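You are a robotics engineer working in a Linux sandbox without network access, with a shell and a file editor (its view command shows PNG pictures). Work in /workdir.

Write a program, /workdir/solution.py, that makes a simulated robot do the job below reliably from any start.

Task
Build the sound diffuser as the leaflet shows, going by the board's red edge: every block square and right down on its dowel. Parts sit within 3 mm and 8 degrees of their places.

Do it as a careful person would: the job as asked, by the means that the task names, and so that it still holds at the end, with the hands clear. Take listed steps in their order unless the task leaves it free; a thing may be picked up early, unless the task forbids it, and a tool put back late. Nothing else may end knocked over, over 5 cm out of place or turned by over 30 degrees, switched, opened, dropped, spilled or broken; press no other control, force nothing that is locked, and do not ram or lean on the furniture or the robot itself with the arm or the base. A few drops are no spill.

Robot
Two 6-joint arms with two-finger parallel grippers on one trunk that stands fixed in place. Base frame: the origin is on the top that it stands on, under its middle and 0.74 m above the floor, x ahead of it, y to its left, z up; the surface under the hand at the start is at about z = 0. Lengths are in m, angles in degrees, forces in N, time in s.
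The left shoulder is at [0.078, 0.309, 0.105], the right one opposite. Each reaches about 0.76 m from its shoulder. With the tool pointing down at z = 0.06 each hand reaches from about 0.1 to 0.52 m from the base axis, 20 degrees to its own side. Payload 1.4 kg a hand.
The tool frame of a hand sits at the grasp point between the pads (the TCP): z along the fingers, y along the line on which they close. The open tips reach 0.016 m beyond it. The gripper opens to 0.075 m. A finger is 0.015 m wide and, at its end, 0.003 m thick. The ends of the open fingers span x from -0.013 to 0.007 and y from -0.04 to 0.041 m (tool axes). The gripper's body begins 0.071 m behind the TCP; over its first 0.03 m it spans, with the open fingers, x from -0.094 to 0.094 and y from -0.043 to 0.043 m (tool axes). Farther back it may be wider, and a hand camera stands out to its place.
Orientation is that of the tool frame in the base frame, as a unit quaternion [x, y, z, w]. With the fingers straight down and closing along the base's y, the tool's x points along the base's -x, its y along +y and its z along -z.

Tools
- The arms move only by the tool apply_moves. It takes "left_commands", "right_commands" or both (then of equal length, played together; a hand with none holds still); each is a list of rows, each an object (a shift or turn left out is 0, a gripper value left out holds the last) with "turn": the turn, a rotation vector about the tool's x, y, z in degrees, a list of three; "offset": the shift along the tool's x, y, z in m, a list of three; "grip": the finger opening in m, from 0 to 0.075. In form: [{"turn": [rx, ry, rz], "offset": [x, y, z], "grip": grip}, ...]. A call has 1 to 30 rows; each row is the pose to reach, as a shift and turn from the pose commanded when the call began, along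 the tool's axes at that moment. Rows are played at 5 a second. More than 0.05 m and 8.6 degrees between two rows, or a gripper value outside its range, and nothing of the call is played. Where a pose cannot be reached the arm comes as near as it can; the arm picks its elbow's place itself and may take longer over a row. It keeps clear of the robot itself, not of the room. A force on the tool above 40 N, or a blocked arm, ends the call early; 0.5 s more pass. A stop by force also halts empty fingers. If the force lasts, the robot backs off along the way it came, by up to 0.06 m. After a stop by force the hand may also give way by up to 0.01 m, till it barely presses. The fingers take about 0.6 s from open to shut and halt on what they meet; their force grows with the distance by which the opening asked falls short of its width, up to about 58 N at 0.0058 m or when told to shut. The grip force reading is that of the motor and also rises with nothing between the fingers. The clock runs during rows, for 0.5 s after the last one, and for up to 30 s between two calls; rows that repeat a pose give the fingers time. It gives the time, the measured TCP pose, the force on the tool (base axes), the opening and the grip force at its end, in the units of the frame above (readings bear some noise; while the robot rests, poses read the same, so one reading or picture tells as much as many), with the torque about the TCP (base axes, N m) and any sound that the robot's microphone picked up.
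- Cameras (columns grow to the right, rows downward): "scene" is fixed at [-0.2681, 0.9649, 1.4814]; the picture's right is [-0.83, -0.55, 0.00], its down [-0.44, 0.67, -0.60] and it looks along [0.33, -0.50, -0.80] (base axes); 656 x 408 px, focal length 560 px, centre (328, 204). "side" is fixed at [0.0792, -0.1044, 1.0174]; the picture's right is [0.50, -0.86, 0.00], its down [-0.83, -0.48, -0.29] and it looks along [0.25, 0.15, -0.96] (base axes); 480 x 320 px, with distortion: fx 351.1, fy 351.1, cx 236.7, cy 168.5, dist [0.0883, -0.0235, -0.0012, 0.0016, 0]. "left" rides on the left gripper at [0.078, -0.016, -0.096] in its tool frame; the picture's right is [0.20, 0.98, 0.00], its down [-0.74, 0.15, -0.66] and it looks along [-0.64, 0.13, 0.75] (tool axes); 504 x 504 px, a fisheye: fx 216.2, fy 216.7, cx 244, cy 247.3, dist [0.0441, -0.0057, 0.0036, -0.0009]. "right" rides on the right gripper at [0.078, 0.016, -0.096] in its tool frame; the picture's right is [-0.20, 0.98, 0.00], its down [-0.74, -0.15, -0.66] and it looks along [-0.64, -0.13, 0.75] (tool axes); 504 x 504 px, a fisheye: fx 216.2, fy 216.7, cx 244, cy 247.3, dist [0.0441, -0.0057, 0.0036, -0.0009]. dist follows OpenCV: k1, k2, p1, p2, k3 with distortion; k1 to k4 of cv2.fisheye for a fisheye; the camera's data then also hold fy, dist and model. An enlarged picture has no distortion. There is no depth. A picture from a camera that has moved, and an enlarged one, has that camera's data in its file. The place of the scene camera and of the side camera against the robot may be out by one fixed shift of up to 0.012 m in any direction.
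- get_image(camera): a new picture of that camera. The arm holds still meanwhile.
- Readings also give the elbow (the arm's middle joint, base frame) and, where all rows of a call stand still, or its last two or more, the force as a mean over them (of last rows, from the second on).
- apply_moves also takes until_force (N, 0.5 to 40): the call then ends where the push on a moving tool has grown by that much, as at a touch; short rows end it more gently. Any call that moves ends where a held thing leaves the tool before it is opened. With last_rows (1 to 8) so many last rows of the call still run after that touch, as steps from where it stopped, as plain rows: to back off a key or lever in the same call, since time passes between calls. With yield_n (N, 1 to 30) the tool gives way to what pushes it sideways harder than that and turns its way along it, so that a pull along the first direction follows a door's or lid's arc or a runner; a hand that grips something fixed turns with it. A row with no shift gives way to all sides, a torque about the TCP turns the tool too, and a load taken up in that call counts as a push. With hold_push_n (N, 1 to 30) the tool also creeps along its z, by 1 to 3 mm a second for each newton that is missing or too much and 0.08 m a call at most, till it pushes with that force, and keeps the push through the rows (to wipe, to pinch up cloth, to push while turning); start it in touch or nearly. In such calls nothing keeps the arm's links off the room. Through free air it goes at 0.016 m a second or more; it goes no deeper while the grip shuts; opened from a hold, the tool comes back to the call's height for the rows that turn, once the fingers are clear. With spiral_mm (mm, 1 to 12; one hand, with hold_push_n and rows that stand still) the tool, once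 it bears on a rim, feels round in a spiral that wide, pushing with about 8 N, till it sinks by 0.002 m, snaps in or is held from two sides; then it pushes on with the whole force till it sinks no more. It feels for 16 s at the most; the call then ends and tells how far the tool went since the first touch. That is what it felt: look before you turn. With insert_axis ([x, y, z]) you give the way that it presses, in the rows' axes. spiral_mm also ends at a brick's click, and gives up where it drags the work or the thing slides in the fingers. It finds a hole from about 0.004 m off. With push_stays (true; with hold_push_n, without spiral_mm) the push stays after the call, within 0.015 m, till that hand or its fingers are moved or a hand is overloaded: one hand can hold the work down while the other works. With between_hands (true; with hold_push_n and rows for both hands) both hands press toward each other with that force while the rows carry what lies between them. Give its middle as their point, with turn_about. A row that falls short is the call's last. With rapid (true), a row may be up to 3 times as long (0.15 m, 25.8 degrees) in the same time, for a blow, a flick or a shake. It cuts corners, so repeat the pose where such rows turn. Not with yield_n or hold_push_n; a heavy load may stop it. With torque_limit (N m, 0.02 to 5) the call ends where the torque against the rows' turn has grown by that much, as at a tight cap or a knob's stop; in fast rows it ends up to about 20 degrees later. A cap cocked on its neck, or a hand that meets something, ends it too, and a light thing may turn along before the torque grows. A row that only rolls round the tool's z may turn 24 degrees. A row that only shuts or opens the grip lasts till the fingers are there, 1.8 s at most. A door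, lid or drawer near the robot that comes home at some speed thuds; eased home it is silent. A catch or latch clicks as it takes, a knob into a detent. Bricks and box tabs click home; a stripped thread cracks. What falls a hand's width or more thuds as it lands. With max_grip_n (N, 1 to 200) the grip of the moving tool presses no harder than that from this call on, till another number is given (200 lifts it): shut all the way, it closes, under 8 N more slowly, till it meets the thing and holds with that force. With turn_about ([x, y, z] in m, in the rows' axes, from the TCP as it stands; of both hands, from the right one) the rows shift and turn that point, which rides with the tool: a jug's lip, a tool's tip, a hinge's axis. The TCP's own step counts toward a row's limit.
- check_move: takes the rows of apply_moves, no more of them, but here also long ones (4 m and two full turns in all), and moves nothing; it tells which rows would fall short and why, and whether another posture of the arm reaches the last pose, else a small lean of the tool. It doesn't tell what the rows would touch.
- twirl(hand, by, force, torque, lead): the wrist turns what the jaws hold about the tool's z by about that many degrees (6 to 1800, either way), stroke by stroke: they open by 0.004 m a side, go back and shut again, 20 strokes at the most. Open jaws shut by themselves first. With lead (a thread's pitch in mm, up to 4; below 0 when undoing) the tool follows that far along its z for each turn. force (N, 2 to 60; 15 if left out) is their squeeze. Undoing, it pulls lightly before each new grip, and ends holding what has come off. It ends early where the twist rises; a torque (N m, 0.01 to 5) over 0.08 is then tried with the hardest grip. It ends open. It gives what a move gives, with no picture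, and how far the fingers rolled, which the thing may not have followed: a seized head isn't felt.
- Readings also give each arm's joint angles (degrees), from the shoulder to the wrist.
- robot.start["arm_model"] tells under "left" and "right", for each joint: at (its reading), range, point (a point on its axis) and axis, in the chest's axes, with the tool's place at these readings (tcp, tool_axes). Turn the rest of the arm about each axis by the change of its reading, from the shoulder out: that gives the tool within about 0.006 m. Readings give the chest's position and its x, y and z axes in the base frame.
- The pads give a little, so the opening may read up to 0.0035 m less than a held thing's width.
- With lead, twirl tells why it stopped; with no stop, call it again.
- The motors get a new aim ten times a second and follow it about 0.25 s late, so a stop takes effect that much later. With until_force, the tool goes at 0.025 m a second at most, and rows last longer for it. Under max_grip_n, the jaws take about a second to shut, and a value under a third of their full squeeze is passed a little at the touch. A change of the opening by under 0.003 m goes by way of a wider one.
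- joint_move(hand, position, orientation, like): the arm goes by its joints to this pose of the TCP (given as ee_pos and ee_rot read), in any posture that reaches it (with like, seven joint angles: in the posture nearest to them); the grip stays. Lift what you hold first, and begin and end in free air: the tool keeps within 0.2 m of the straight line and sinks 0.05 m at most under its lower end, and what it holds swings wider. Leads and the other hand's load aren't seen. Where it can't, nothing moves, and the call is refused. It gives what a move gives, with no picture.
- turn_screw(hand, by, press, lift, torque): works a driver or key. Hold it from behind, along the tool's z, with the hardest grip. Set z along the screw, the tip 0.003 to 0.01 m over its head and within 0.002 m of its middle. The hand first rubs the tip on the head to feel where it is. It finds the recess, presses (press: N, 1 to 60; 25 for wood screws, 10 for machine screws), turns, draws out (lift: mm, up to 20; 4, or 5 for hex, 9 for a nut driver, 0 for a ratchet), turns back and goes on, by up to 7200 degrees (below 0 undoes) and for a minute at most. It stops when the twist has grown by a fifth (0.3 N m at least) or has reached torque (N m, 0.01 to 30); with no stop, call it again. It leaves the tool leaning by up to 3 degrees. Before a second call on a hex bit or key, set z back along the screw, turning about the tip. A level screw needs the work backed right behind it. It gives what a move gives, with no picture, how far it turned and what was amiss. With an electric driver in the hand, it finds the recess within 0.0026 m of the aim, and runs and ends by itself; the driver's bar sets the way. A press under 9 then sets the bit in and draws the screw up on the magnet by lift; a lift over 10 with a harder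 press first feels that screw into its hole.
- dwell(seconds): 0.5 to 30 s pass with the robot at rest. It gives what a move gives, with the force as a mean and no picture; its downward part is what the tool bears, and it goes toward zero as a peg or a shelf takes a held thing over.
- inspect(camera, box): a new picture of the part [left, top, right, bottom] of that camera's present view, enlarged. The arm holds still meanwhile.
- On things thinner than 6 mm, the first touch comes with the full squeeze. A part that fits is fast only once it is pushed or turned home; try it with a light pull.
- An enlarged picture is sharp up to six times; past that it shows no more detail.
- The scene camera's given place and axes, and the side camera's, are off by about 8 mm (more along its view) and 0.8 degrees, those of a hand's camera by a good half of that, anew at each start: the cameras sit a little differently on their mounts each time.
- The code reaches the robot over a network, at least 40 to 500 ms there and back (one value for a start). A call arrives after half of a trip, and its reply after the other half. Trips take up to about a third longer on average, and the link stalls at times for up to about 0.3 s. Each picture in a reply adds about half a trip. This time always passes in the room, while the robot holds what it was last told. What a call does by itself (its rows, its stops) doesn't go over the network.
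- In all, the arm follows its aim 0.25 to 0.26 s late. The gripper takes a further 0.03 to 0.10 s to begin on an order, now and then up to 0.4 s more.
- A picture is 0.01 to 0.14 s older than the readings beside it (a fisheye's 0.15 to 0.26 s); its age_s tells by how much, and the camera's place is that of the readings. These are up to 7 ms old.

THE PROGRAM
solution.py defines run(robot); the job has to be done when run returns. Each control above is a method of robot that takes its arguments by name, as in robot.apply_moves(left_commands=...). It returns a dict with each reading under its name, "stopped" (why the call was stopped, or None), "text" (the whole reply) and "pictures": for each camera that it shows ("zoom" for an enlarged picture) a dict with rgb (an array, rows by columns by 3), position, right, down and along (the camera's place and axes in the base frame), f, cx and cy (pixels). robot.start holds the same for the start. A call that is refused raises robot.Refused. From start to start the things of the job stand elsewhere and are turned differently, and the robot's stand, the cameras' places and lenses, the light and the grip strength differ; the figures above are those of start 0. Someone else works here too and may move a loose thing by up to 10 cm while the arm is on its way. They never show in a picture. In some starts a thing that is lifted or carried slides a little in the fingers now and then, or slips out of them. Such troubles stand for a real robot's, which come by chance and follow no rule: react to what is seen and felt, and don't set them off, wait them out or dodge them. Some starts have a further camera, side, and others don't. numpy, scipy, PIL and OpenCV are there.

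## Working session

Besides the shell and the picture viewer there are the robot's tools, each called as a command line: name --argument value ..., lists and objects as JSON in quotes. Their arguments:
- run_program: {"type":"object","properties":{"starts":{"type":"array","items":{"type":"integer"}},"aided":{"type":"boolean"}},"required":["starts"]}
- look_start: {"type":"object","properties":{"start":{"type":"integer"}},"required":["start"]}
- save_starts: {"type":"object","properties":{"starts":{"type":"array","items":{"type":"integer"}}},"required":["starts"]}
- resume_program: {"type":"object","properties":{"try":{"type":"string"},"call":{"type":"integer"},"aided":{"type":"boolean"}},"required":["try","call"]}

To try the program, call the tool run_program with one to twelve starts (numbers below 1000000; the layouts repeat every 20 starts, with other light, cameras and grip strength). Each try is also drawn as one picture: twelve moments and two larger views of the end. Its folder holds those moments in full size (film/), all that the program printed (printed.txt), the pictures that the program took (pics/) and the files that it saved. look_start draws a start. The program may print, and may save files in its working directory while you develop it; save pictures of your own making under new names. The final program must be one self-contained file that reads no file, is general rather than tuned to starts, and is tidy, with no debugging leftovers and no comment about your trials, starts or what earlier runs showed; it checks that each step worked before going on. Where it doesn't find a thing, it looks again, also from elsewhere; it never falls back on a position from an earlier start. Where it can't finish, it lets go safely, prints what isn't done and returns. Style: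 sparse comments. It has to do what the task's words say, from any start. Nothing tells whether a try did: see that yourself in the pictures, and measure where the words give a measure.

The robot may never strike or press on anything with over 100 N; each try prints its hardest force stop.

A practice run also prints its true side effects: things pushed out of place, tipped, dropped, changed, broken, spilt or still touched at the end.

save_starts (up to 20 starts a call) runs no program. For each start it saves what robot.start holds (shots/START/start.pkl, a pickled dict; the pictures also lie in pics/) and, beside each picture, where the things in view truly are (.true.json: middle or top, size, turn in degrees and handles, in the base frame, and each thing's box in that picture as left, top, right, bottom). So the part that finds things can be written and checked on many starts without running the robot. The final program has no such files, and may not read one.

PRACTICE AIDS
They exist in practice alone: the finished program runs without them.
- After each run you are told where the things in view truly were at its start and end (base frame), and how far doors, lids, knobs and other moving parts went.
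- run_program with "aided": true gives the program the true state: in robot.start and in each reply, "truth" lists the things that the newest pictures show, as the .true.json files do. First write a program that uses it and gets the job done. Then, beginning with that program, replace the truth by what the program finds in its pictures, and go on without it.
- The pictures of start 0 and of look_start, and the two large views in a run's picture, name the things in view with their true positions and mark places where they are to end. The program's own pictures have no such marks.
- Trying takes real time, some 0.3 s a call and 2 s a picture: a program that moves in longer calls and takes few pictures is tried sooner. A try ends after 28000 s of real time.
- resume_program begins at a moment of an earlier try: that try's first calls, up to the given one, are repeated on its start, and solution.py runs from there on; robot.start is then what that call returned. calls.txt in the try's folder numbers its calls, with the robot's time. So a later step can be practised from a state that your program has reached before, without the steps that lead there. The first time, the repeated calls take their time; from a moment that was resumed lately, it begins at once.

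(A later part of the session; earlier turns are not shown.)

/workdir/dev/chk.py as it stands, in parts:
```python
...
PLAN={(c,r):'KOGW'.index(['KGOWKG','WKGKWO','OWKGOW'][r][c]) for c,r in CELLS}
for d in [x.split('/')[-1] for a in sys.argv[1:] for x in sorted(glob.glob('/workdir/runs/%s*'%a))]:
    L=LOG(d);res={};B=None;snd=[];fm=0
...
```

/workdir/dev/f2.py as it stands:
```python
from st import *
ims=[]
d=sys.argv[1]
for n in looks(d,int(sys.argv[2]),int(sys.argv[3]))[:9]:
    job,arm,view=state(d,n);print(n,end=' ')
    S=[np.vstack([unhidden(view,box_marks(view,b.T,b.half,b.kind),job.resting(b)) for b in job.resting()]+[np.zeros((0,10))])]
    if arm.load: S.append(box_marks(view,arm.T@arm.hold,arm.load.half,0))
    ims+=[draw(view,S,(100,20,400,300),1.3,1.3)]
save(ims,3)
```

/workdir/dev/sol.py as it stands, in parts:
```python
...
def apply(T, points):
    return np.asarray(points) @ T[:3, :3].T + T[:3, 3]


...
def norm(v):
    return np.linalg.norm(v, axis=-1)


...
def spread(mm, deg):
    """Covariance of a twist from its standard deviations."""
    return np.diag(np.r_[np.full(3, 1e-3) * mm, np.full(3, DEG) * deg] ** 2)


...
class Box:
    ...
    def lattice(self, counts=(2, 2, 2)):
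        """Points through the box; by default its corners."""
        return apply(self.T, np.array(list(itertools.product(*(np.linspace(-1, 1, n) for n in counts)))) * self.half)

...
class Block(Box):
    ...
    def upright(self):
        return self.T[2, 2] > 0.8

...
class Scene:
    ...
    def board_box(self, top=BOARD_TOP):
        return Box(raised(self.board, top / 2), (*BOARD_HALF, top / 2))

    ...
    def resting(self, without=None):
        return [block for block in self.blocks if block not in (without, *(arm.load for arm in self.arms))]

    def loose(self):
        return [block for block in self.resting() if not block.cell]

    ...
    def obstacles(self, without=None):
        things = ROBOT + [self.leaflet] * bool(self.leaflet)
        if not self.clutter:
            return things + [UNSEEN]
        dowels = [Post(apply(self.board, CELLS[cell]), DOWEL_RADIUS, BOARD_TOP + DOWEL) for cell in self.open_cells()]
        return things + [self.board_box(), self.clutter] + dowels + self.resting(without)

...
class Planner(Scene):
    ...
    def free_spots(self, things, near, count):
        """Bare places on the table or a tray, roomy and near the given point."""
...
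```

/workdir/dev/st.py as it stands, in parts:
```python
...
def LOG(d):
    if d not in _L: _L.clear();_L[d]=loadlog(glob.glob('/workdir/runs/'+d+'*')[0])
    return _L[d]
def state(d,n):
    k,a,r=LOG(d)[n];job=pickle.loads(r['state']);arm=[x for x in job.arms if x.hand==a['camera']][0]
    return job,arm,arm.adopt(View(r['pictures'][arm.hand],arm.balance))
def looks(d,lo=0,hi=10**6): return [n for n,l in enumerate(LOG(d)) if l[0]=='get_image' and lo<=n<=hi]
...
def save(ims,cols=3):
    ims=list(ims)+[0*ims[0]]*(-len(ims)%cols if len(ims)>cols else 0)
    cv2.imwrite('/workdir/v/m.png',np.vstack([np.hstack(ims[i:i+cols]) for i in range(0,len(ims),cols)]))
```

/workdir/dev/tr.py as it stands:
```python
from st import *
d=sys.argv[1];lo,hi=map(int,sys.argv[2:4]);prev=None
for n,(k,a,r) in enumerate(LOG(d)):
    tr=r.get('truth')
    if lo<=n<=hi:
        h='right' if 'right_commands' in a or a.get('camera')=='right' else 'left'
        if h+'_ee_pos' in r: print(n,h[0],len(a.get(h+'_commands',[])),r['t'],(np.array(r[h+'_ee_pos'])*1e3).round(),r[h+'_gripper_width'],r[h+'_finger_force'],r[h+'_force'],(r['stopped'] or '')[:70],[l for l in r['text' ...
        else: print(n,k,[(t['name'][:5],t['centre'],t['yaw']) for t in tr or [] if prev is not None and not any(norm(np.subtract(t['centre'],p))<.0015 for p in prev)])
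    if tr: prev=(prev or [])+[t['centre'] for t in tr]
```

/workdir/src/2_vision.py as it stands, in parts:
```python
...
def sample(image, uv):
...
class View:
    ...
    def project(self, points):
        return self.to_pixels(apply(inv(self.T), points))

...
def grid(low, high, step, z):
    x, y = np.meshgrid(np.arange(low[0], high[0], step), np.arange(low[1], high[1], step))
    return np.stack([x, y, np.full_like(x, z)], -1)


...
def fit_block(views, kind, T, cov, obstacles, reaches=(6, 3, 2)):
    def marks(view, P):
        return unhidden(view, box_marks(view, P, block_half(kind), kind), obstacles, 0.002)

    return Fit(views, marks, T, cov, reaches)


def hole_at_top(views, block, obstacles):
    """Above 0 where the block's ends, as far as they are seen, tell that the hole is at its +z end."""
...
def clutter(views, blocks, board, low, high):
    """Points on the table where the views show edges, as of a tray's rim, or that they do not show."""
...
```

run_program --starts '[50,51,52,41,44]' --aided true

```text
start 50: the program ran to its end; ended at 836 s after 490 calls; force stops 0; side effects: none; picture: runs/017_start50/film.png
truly, at the start (base frame, m): diffuser board middle [0.309, 0.14, 0.018], turned 87.0 degrees; short diffuser block middle [0.287, 0.517, 0.019], turned -90.0 degrees; short diffuser block middle [0.268, -0.082, 0.019], turned -90.0 degrees; short diffuser block middle [0.284, 0.445, 0.019], turned -94.0 degrees; short diffuser block middle [0.272, -0.158, 0.019], turned -91.0 degrees; short diffuser block middle [0.288, 0.372, 0.019], turned -87.0 degrees; medium diffuser block middle [0.273, -0.23, 0.032], turned -89.0 degrees; medium diffuser block middle [0.357, 0.517, 0.032], turned -90.0 degrees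; medium diffuser block middle [0.345, -0.081, 0.032], turned -92.0 degrees; medium diffuser block middle [0.36, 0.444, 0.032], turned -92.0 degrees; long diffuser block middle [0.346, -0.156, 0.044], turned -93.0 degrees; long diffuser block middle [0.357, 0.371, 0.044], turned -90.0 degrees; long diffuser block middle [0.352, -0.22, 0.044], turned -68.0 degrees; long diffuser block middle [0.428, 0.507, 0.044], turned -134.0 degrees; tall diffuser block middle [0.403, -0.062, 0.057], turned -63.0 degrees; tall diffuser block middle [0.431, 0.446, 0.057], turned -88.0 degrees
truly, at the end (base frame, m): diffuser board middle [0.309, 0.14, 0.018], turned 87.0 degrees; short diffuser block middle [0.34, 0.036, 0.036], turned 177.0 degrees; short diffuser block middle [0.347, 0.201, 0.036], turned -2.0 degrees; short diffuser block middle [0.3, 0.079, 0.036], turned -93.0 degrees; short diffuser block middle [0.261, 0.123, 0.036], turned -3.0 degrees; short diffuser block middle [0.304, 0.161, 0.036], turned -93.0 degrees; medium diffuser block middle [0.258, 0.041, 0.049], turned -3.0 degrees; medium diffuser block middle [0.308, 0.243, 0.049], turned -93.0 degrees; medium diffuser block middle [0.343, 0.118, 0.049], turned -3.0 degrees; medium diffuser block middle [0.265, 0.204, 0.049], turned -92.0 degrees; long diffuser block middle [0.264, 0.163, 0.061], turned -3.0 degrees; long diffuser block middle [0.35, 0.241, 0.061], turned -93.0 degrees; long diffuser block middle [0.303, 0.12, 0.061], turned -3.0 degrees; long diffuser block middle [0.342, 0.077, 0.061], turned -93.0 degrees; tall diffuser block middle [0.267, 0.245, 0.074], turned -3.0 degrees; tall diffuser block middle [0.307, 0.202, 0.074], turned -93.0 degrees
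HOOK drop medium row 3 call 137
HOOK drop medium row 1 call 153
HOOK drop medium row 4 call 201
HOOK drop long row 1 call 270
HOOK drop long row 4 call 286
HOOK drop long row 2 call 319
placed 18
calls 490 sim 836.1 real 1333 cpu 56 MB 522

start 51: the program ran to its end; ended at 561 s after 328 calls; force stops 0; side effects: none; picture: runs/017_start51/film.png
truly, at the start (base frame, m): diffuser board middle [0.27, 0.199, 0.018], turned -102.0 degrees; short diffuser block middle [0.269, 0.639, 0.015], turned -19.0 degrees; short diffuser block middle [0.238, -0.004, 0.019], turned -94.0 degrees; short diffuser block middle [0.234, 0.495, 0.019], turned -94.0 degrees; short diffuser block middle [0.237, -0.097, 0.019], turned -92.0 degrees; short diffuser block middle [0.238, 0.422, 0.019], turned -87.0 degrees; medium diffuser block middle [0.236, -0.169, 0.032], turned -90.0 degrees; medium diffuser block middle [0.307, 0.567, 0.032], turned -90.0 degrees; medium diffuser block middle [0.311, -0.021, 0.032], turned -93.0 degrees; medium diffuser block middle [0.31, 0.494, 0.032], turned -92.0 degrees; long diffuser block middle [0.31, -0.097, 0.044], turned -94.0 degrees; long diffuser block middle [0.307, 0.421, 0.044], turned -90.0 degrees; long diffuser block middle [0.308, -0.168, 0.044], turned -91.0 degrees; long diffuser block middle [0.381, 0.567, 0.044], turned -93.0 degrees; tall diffuser block middle [0.382, -0.023, 0.057], turned -88.0 degrees; tall diffuser block middle [0.381, 0.496, 0.057], turned -88.0 degrees
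truly, at the end (base frame, m): diffuser board middle [0.27, 0.199, 0.018], turned -102.0 degrees; short diffuser block middle [0.258, 0.306, 0.036], turned -102.0 degrees; short diffuser block middle [0.289, 0.257, 0.036], turned -13.0 degrees; short diffuser block middle [0.271, 0.178, 0.036], turned 168.0 degrees; short diffuser block middle [0.222, 0.147, 0.036], turned -12.0 degrees; short diffuser block middle [0.32, 0.209, 0.036], turned -102.0 degrees; medium diffuser block middle [0.254, 0.098, 0.049], turned -12.0 degrees; medium diffuser block middle [0.338, 0.289, 0.049], turned 168.0 degrees; medium diffuser block middle [0.31, -0.025, 0.023], turned 95.0 degrees; medium diffuser block middle [0.24, 0.226, 0.049], turned 166.0 degrees; long diffuser block middle [0.31, -0.097, 0.044], turned -94.0 degrees; long diffuser block middle [0.307, 0.421, 0.044], turned -90.0 degrees; long diffuser block middle [0.308, -0.168, 0.044], turned -91.0 degrees; long diffuser block middle [0.381, 0.567, 0.044], turned -93.0 degrees; tall diffuser block middle [0.382, -0.023, 0.057], turned -88.0 degrees; tall diffuser block middle [0.381, 0.496, 0.057], turned -88.0 degrees
HOOK drop medium row 4 call 155
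  TROUBLE a block is not where it was call 173
HOOK drop medium row 4 call 186
HOOK drop medium row 2 call 202
HOOK drop medium row 3 call 218
  TROUBLE no medium block can be found call 260
  TROUBLE no medium block can be found call 271
  TROUBLE no medium block can be found call 282
  TROUBLE no medium block can be found call 293
  TROUBLE no medium block can be found call 304
  TROUBLE no medium block can be found call 315
  TROUBLE no medium block can be found call 326
Not done: no medium block can be found. Dowels without their block (column, row from the red edge): [(0, 1), (1, 0), (1, 2), (2, 1
placed 8
calls 328 sim 561.1 real 941 cpu 49 MB 529

start 52: the program ran to its end; ended at 678 s after 434 calls; force stops 0; side effects: none; picture: runs/017_start52/film.png
truly, at the start (base frame, m): diffuser board middle [0.308, 0.101, 0.018], turned -3.0 degrees; short diffuser block middle [0.287, 0.517, 0.019], turned -90.0 degrees; short diffuser block middle [0.287, -0.11, 0.019], turned -93.0 degrees; short diffuser block middle [0.284, 0.445, 0.019], turned -94.0 degrees; short diffuser block middle [0.287, -0.186, 0.019], turned -94.0 degrees; short diffuser block middle [0.288, 0.372, 0.019], turned -87.0 degrees; medium diffuser block middle [0.284, -0.258, 0.032], turned -92.0 degrees; medium diffuser block middle [0.361, 0.534, 0.032], turned -8.0 degrees; medium diffuser block middle [0.351, -0.119, 0.032], turned 177.0 degrees; medium diffuser block middle [0.36, 0.444, 0.032], turned -92.0 degrees; long diffuser block middle [0.361, -0.187, 0.044], turned -96.0 degrees; long diffuser block middle [0.357, 0.371, 0.044], turned -90.0 degrees; long diffuser block middle [0.356, -0.258, 0.044], turned -93.0 degrees; long diffuser block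 middle [0.431, 0.517, 0.044], turned -93.0 degrees; tall diffuser block middle [0.434, -0.116, 0.057], turned -89.0 degrees; tall diffuser block middle [0.431, 0.446, 0.057], turned -88.0 degrees
truly, at the end (base frame, m): diffuser board middle [0.309, 0.107, 0.018], turned -3.0 degrees; short diffuser block middle [0.369, 0.069, 0.036], turned -93.0 degrees; short diffuser block middle [0.248, 0.116, 0.036], turned -3.0 degrees; short diffuser block middle [0.329, 0.112, 0.036], turned -93.0 degrees; short diffuser block middle [0.205, 0.077, 0.036], turned -2.0 degrees; short diffuser block middle [0.29, 0.155, 0.036], turned -93.0 degrees; medium diffuser block middle [0.209, 0.158, 0.049], turned -2.0 degrees; medium diffuser block middle [0.412, 0.108, 0.049], turned -95.0 degrees; medium diffuser block middle [0.287, 0.073, 0.049], turned -93.0 degrees; medium diffuser block middle [0.372, 0.151, 0.049], turned -93.0 degrees; long diffuser block middle [0.246, 0.075, 0.061], turned -2.0 degrees; long diffuser block middle [0.331, 0.153, 0.061], turned -92.0 degrees; long diffuser block middle [0.311, -0.003, 0.019], turned -180.0 degrees; long diffuser block middle [0.41, 0.067, 0.061], turned -93.0 degrees; tall diffuser block middle [0.434, -0.116, 0.057], turned -89.0 degrees; tall diffuser block middle [0.431, 0.446, 0.057], turned -88.0 degrees
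HOOK drop medium row 1 call 145
HOOK drop medium row 2 call 161
HOOK drop long row 4 call 226
  TROUBLE the grip missed call 241
HOOK drop long row 4 call 290
HOOK drop long row 3 call 331
  TROUBLE no long block can be found call 366
  TROUBLE no long block can be found call 377
  TROUBLE no long block can be found call 388
  TROUBLE no long block can be found call 399
  TROUBLE no long block can be found call 410
  TROUBLE no long block can be found call 421
  TROUBLE no long block can be found call 432
Not done: no long block can be found. Dowels without their block (column, row from the red edge): [(0, 1), (1, 2), (2, 1), (3, 0),
placed 12
calls 434 sim 678.0 real 1179 cpu 60 MB 492

start 41: the program ran to its end; ended at 871 s after 503 calls; force stops 0; side effects: none; picture: runs/017_start41/film.png
truly, at the start (base frame, m): diffuser board middle [0.291, 0.2, 0.018], turned -80.0 degrees; short diffuser block middle [0.237, 0.567, 0.019], turned -90.0 degrees; short diffuser block middle [0.219, -0.029, 0.019], turned -92.0 degrees; short diffuser block middle [0.234, 0.495, 0.019], turned -94.0 degrees; short diffuser block middle [0.221, -0.105, 0.019], turned -93.0 degrees; short diffuser block middle [0.238, 0.422, 0.019], turned -87.0 degrees; medium diffuser block middle [0.219, -0.178, 0.032], turned -91.0 degrees; medium diffuser block middle [0.307, 0.567, 0.032], turned -90.0 degrees; medium diffuser block middle [0.296, -0.031, 0.032], turned -94.0 degrees; medium diffuser block middle [0.31, 0.494, 0.032], turned -92.0 degrees; long diffuser block middle [0.295, -0.106, 0.044], turned -95.0 degrees; long diffuser block middle [0.307, 0.421, 0.044], turned -90.0 degrees; long diffuser block middle [0.291, -0.177, 0.044], turned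 -92.0 degrees; long diffuser block middle [0.381, 0.567, 0.044], turned -93.0 degrees; tall diffuser block middle [0.367, -0.033, 0.057], turned -88.0 degrees; tall diffuser block middle [0.381, 0.496, 0.057], turned -88.0 degrees
truly, at the end (base frame, m): diffuser board middle [0.291, 0.2, 0.018], turned -80.0 degrees; short diffuser block middle [0.238, 0.295, 0.036], turned 99.0 degrees; short diffuser block middle [0.333, 0.228, 0.036], turned -80.0 degrees; short diffuser block middle [0.267, 0.134, 0.036], turned 100.0 degrees; short diffuser block middle [0.286, 0.262, 0.036], turned -81.0 degrees; short diffuser block middle [0.3, 0.181, 0.036], turned -80.0 degrees; medium diffuser block middle [0.319, 0.309, 0.049], turned 10.0 degrees; medium diffuser block middle [0.315, 0.1, 0.049], turned 100.0 degrees; medium diffuser block middle [0.253, 0.214, 0.049], turned 10.0 degrees; medium diffuser block middle [0.348, 0.148, 0.049], turned -80.0 degrees; long diffuser block middle [0.246, 0.254, 0.061], turned 10.0 degrees; long diffuser block middle [0.341, 0.188, 0.061], turned -80.0 degrees; long diffuser block middle [0.275, 0.093, 0.061], turned 10.0 degrees; long diffuser block middle [0.293, 0.221, 0.061], turned -81.0 degrees; tall diffuser block middle [0.326, 0.269, 0.074], turned 10.0 degrees; tall diffuser block middle [0.26, 0.174, 0.074], turned -80.0 degrees
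  TROUBLE a block beside it has been moved call 48
HOOK drop medium row 2 call 174
HOOK drop medium row 1 call 190
HOOK drop long row 4 call 260
HOOK drop long row 3 call 282
HOOK drop long row 1 call 304
HOOK drop long row 3 call 336
placed 18
calls 503 sim 871.0 real 1500 cpu 61 MB 482

start 44: the program ran to its end; ended at 787 s after 465 calls; force stops 0; side effects: none; picture: runs/017_start44/film.png
truly, at the start (base frame, m): diffuser board middle [0.236, 0.143, 0.018], turned -87.0 degrees; short diffuser block middle [0.191, 0.53, 0.019], turned -10.0 degrees; short diffuser block middle [0.184, -0.071, 0.019], turned -91.0 degrees; short diffuser block middle [0.184, 0.445, 0.019], turned -94.0 degrees; short diffuser block middle [0.187, -0.147, 0.019], turned -92.0 degrees; short diffuser block middle [0.188, 0.372, 0.019], turned -87.0 degrees; medium diffuser block middle [0.186, -0.219, 0.032], turned -90.0 degrees; medium diffuser block middle [0.257, 0.517, 0.032], turned -90.0 degrees; medium diffuser block middle [0.261, -0.071, 0.032], turned -93.0 degrees; medium diffuser block middle [0.26, 0.444, 0.032], turned -92.0 degrees; long diffuser block middle [0.26, -0.147, 0.044], turned -94.0 degrees; long diffuser block middle [0.257, 0.371, 0.044], turned -90.0 degrees; long diffuser block middle [0.257, -0.209, 0.044], turned 38.0 degrees; long diffuser block middle [0.331, 0.517, 0.044], turned -93.0 degrees; tall diffuser block middle [0.332, -0.073, 0.057], turned -88.0 degrees; tall diffuser block middle [0.331, 0.446, 0.057], turned -88.0 degrees
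truly, at the end (base frame, m): diffuser board middle [0.236, 0.143, 0.018], turned -87.0 degrees; short diffuser block middle [0.243, 0.123, 0.036], turned -178.0 degrees; short diffuser block middle [0.239, 0.205, 0.036], turned 2.0 degrees; short diffuser block middle [0.204, 0.08, 0.036], turned 3.0 degrees; short diffuser block middle [0.196, 0.244, 0.036], turned -87.0 degrees; medium diffuser block middle [0.2, 0.162, 0.049], turned 3.0 degrees; medium diffuser block middle [0.247, 0.041, 0.049], turned 3.0 degrees; medium diffuser block middle [0.279, 0.247, 0.049], turned -87.0 degrees; long diffuser block middle [0.241, 0.164, 0.061], turned 3.0 degrees; long diffuser block middle [0.284, 0.125, 0.061], turned -88.0 degrees; long diffuser block middle [0.206, 0.039, 0.061], turned 92.0 degrees; long diffuser block middle [0.198, 0.203, 0.061], turned -87.0 degrees; tall diffuser block middle [0.28, 0.207, 0.074], turned 3.0 degrees; tall diffuser block middle [0.237, 0.245, 0.074], turned -87.0 degrees; tall diffuser block middle [0.287, 0.043, 0.074], turned 2.0 degrees; tall diffuser block middle [0.245, 0.082, 0.074], turned -177.0 degrees
HOOK drop medium row 3 call 145
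HOOK drop medium row 1 call 196
HOOK drop long row 3 call 247
HOOK drop long row 2 call 262
HOOK drop long row 3 call 277
HOOK drop long row 3 call 341
placed 18
calls 465 sim 787.1 real 1405 cpu 55 MB 493
```

```bash
cd /workdir/runs; grep -h "    hole" 017*/dbg.txt | awk '{print $3}' | sort -n | uniq -c | awk '{printf "%s:%s ",$2,$1}'; echo; grep -h "fallen" 017*/dbg.txt | cut -c1-120; grep -A28 "row 4 call 226" 017_start52/dbg.txt | cut -c1-110| grep -v "hole\|board"; cd ../dev; cat > map.py <<'E'
from st import *
def topmap(job,extra=()):
    im=np.full((330,720,3),255,np.uint8)
    def px(p): return (int((0.75-p[1])*600),int((0.6-p[0])*600))
    for p in job.clutter.tree.data: im[px(p)[::-1]]=150
    for x in job.blocks+[job.board_box(),job.leaflet]+list(extra):
        c=[(0,0,0),(0,120,255),(0,160,0),(100,180,200)][x.kind] if isinstance(x,Block) else (0,0,200)
        cv2.polylines(im,[cv2.convexHull(np.array([px(p) for p in x.lattice()]))],True,c,2 if x in job.blocks else 1)
        if isinstance(x,Block) and not x.upright(): cv2.circle(im,px(apply(x.T,[0,0,-x.half[2]])),3,(255,0,0),-1)
    for p in job.free_spots(job.obstacles(),np.array([.25,0,0]),15): cv2.circle(im,px(p),3,(0,150,0),-1)
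    return im
if __name__=='__main__':
    ims=[]
    for a in sys.argv[1:]:
        d,n=a.split(':');job,arm,view=state(d,looks(d,int(n))[0]);ims.append(topmap(job))
    save(ims,1)
E
python3 map.py 017_start51:262 017_start52:368
```

```text
-0.14:1 -0.1:1 -0.07:1 -0.05:2 -0.04:5 -0.03:14 -0.02:18 -0.01:14 -0.0:4 0.0:6 0.01:9 0.02:11 0.03:8 0.04:7 0.05:3 0.06:2 0.07:2 0.08:1 0.09:3 0.11:1 0.12:1 0.13:1 0.16:1 0.21:1 0.38:1 0.51:1 0.95:1 
  fallen medium 0.72 (0.98, 134, array([ 0.309, -0.023,  0.023]), array([-0.07, -1.  ,  0.01]))
  fallen long 0.69 (0.94, 149, array([ 0.302, -0.017,  0.027]), array([-0.88,  0.47, -0.  ]))
  fallen long 0.72 (0.99, 174, array([ 0.316, -0.   ,  0.018]), array([1.  , 0.01, 0.01]))
  fallen long 0.64 (0.97, 76, array([0.501, 0.508, 0.029]), array([ 0.98, -0.09, -0.19]))
HOOK drop long row 4 call 226
    STOP right hook: left the tool
  TROUBLE the arm was stopped on its way call 228
  stock 17 [2] 1
  fallen long 0.69 (0.94, 149, array([ 0.302, -0.017,  0.027]), array([-0.88,  0.47, -0.  ]))
    doubt 0.0
right long [ 0.302 -0.017  0.027] 152 14 [ 0.31  -0.12   0.021] -14 14 merit 0.48 friction 1.6 call 236
    block 0.49 0.99/75 [0.8 0.1 1.1]
    doubt -0.36
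    gripped 0.0 [  3.6 -12.5  -1.4   2.2   1.2  -2.2]
  TROUBLE the grip missed call 241
    block 0.13 0.25/74 [ 2.5 10.1  0.1]
    block 0.28 0.49/44 [10.7  8.4 -1.9]
  absent long [ 0.303 -0.017  0.028]
  stock 17 [2] 0
  fallen long 0.72 (0.99, 174, array([ 0.316, -0.   ,  0.018]), array([1.  , 0.01, 0.01]))
    doubt -0.25
right long [ 0.366 -0.184  0.045] -5 20 (1, 0) 87 20 merit 0.95 friction 1.8 call 253
    block 0.69 0.99/78 [ 0.2 -3.7 -0.3]
    gripped 0.0373 [ 0.2 -0.6  0.7 -0.   0.1 -0.1]
    load 0.97/71 [-0.5 -0.   2.2  0.3  0.3 -0.1]
    hover    [-3.  -6.2 66.8] [-0.   1.2 -0.9] [-1.  -0.6 -3.1]
    rim      [ 0.4 -0.4 58.6] [ 0.   0.1 -0.1] [1.4 3.7 1.5]
    between  [ 0.1 -0.1 19.2] [-0.   0.   0.1] [2.9 5.2 0.5]
```

View /workdir/v/m.png

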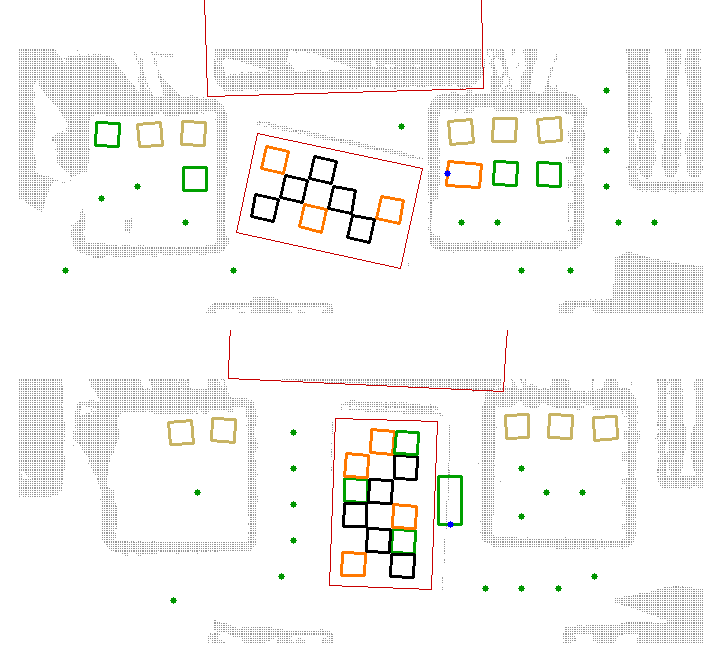

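```bash
cd /workdir/runs; grep "load again" 01[3-7]*/dbg.txt | tr -d '[]' | awk '{split($4,a,"/"); if(a[1]>0.85 && ($9>1.5||$9<-1.5||$7>3||$7<-3))print}'; cd ../dev; cat > f4.py <<'E'
from st import *
import io,contextlib
C=[]
for d in sorted(glob.glob('/workdir/runs/%s*'%sys.argv[1])):
    d=d.split('/')[-1];N=looks(d,45);S=[pickle.loads(LOG(d)[n][2]['state']) for n in N]
    for i,n in enumerate(N):
        later=[b for s in S[i:i+4] for b in s.loose() if b.doubt is not None]
        if not later: continue
        job,arm,view=state(d,n);done=[]
        for b in later:
            if any(norm(b.middle-p)<.004 for p in done) or norm(view.eye-b.middle)>.35: continue
            done.append(b.middle);oth=[x for x in job.resting() if norm(x.middle-b.middle)>.02]
            f=fit_block([view],b.kind,b.T,spread(2,2),oth)
            if f.support<.8 or arm.load: continue
            o=io.StringIO()
            with contextlib.redirect_stdout(o): hole_at_top([view],b,oth)
            for l in o.getvalue().strip().split('\n'):
                if l:
                    _,e,s,fa,di=l.split();P=apply(b.T,grid((-.021,-.021),(.021,.021),.0004,int(e)*b.half[2]))
                    im=np.clip(sample(view.rgb,view.project(P))[...,::-1]*1.5,0,255).astype(np.uint8).copy();cv2.putText(im,s+' '+fa,(2,12),0,.4,(255,255,255));C.append((float(s),im))
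C.sort(key=lambda c:-c[0]);print(len(C));save([c[1] for c in C[:30]],10)
E
python3 f4.py 017
```

```text
015_start26/dbg.txt:    load again 0.96/51  0.   0.   4.1  1.1 -0.1  0. 
015_start26/dbg.txt:    load again 1.00/70 -4.8 -0.1  1.1 -0.   7.2 -0. 
015_start26/dbg.txt:    load again 0.98/88 -3.6 -0.2  1.5 -0.2  4.5 -0. 
015_start29/dbg.txt:    load again 0.99/57  0.  -0.2 -3.4 -0.1 -1.6  0.1
015_start29/dbg.txt:    load again 0.98/78  2.1 -0.2 -3.8  0.1 -0.7  0. 
016_start35/dbg.txt:    load again 0.98/58  0.8  0.5 -4.1  0.1 -4.  -0.1
016_start35/dbg.txt:    load again 0.86/72  1.1  0.1 -7.1  0.2  3.6 -0. 
016_start36/dbg.txt:    load again 0.96/91 -1.4 -0.2  0.1 -0.1  3.1 -0. 
016_start36/dbg.txt:    load again 0.86/41 -0.3  0.3  0.   0.   2.5 -0. 
016_start40/dbg.txt:    load again 0.95/57  0.3  1.7  3.1 -1.5 -0.1 -0.1
016_start43/dbg.txt:    load again 0.98/48  0.2  0.6  1.   0.1  1.8 -0. 
016_start43/dbg.txt:    load again 1.00/47 -0.7  1.  -3.6  4.7 -0.   0. 
016_start43/dbg.txt:    load again 0.96/83  0.   0.  -3.4  0.2  0.   0. 
016_start43/dbg.txt:    load again 1.00/44  -1.5   0.1 -16.4   0.    1.7  -0. 
016_start43/dbg.txt:    load again 1.00/55   1.3   0.3 -19.   -0.1   1.4   0.1
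016_start43/dbg.txt:    load again 1.00/88  0.9  0.1 -3.1  0.2 -0.1  0. 
016_start43/dbg.txt:    load again 1.00/78  0.6 -0.1 -3.5  0.   0.2 -0. 
016_start58/dbg.txt:    load again 0.99/79  1.5 -0.2 -4.2 -0.  -0.5  0. 
017_start44/dbg.txt:    load again 1.00/53  2.3 -0.3  4.  -0.1  0.8  0.1
017_start44/dbg.txt:    load again 1.00/64  2.6 -0.3  3.2 -0.   0.4 -0. 
017_start44/dbg.txt:    load again 1.00/62 -0.5  0.   3.7 -0.1  0.5 -0. 
017_start44/dbg.txt:    load again 0.94/78  0.7 -0.4  3.7 -0.3 -0.  -0. 
017_start50/dbg.txt:    load again 0.92/76  1.2 -0.3 -2.1  0.2  5.2  0. 
142
```

View /workdir/v/m.png

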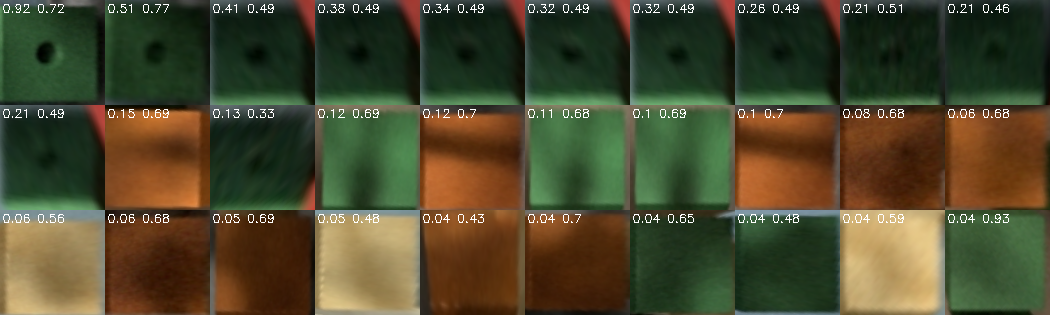

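```bash
cd /workdir/runs; grep -B5 -A9 "load again.*\(-16.4\|-19\. \| 4.7 \)" 016_start43/dbg.txt | cut -c1-90 | grep -v "board\|STOP"
```

```text
left short [0.283 0.525 0.02 ] 90 20 (0, 0) -6 20 merit 0.92 friction 1.2 call 110
    block 0.61 0.87/54 [-0.3 -0.3  0.6]
    gripped 0.0374 [ 0.2  0.1 -0.4 -0.  -0.1  0.2]
    load 0.76/47 [ 0.  -0.7 -2.   0.2  0.  -0. ]
    load again 1.00/47 [-0.7  1.  -3.6  4.7 -0.   0. ]
    hover    [ 2.2  1.2 33.4] [5.  0.4 0.3] [ 1.8 -3.   0.2]
    rim      [ 0.1 -0.1 33.3] [ 0.2  0.  -0.2] [-5.4  4.7 -2.3]
    between  [ 1.   0.3 20.2] [ 0.   0.1 -0.1] [-0.8  0.7  0.6]
    load 0.81/47 [ 0.1 -0.4  0.4  0.   0.   0. ]
    load again 0.85/47 [ 0.3 -1.   1.1  0.3  0.1  0. ]
    dowel    [ 0.2  0.7 18.2] [-0.   0.2  0. ] [ 1.3 -2.6  0.6]
    home     [ 1.7 -0.8 -1.4] [ 0.5  0.  -0.1] [ 2.3 -2.2  4.3]
--
left long [0.358 0.381 0.044] 1 20 (5, 0) -6 20 merit 0.97 friction 1.5 call 223
    block 0.60 0.96/57 [-0.1 -0.6 -0. ]
    gripped 0.0372 [ 0.3 -0.3 -0.4  0.2 -0.  -0.1]
    load 0.46/54 [-1.5 -0.  -0.6  0.2  0.2  0. ]
    load again 1.00/44 [ -1.5   0.1 -16.4   0.    1.7  -0. ]
    hover    [-3.1 -0.4 49.1] [-0.1  1.7 -0.6] [ 3.6 -0.3  1.3]
    rim      [-0.3 -0.2 58.6] [ 0.1 -0.1 -0.2] [-5.   0.6 -3.7]
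    between  [ 0.6  0.1 19.8] [ 0.1 -0.1  0.2] [-4.6  1.7 -2.4]
    load 0.99/38 [-0.1 -0.   0.   0.  -0.  -0. ]
    dowel    [ 0.6  0.5 20.1] [ 0.1 -0.3  0.2] [-4.6  1.7 -2.4]
    home     [-1.   0.3 -0.3] [-0.  -0.1  0.4] [ 2.4 -0.1 10.1]
    placed 1.00/37 [-0.2 -0.1  0.  -0.  -0.1  0.2]
left long [0.43  0.531 0.042] -2 20 (2, 1) -6 20 merit 0.94 friction 1.8 call 239
    block 0.63 0.99/79 [-3.2 -1.8  2.8]
    gripped 0.0372 [-0.5  0.6 -0.7 -0.2 -0.1 -0. ]
    load 0.41/53 [ 0.4 -0.1 -0.8  0.1 -0.1 -0. ]
    load again 1.00/55 [  1.3   0.3 -19.   -0.1   1.4   0.1]
    hover    [-0.4 -1.3 69.2] [-0.2  1.2  0.1] [ 4.3 -3.   1.8]
    rim      [ 1.4 -0.1 82.8] [ 0.3 -0.1  0.1] [-2.   2.3 -3. ]
    between  [ 0.3  0.8 18.7] [ 0.1 -0.   0.1] [-3.1  1.1 -1.8]
    load 0.98/52 [-0.4 -0.3  0.1 -0.4  0.2 -0. ]
    dowel    [-0.4  0.3 19. ] [-0.3 -0.   0.1] [-3.1  1.1 -1.8]
    home     [ 0.3 -0.4 -1.6] [-0.3 -0.2 -0. ] [-2.9  2.7  3.3]
    placed 0.98/55 [-0.8 -0.3  0.6  0.  -0.2  0.4]
```

```bash
cd /workdir/dev; python3 tr.py 016_start43 243 250; python3 f2.py 016_start43 228 252
```

```text
243 l 4 464.3 [430. 519.  81.] 0.0559 0.1 [1.1, 0.5, 1.4]  
244 l 1 466.0 [430. 519.  80.] 0.0372 56.9 [4.5, 1.5, 3.2]  
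245 l 2 467.2 [430. 519.  99.] 0.0372 57.0 [-2.3, -1.1, -2.2]  
246 l 22 472.6 [351. 113. 186.] 0.0367 56.7 [4.3, -3.0, 1.8]  
247 get_image []
248 l 1 474.2 [350. 114. 199.] 0.0367 56.8 [-2.0, 2.3, -3.0]  
249 l 13 477.6 [349. 116. 135.] 0.0367 56.4 [-3.1, 1.1, -1.8]  
250 get_image []
232 235 239 241 247 250 
```

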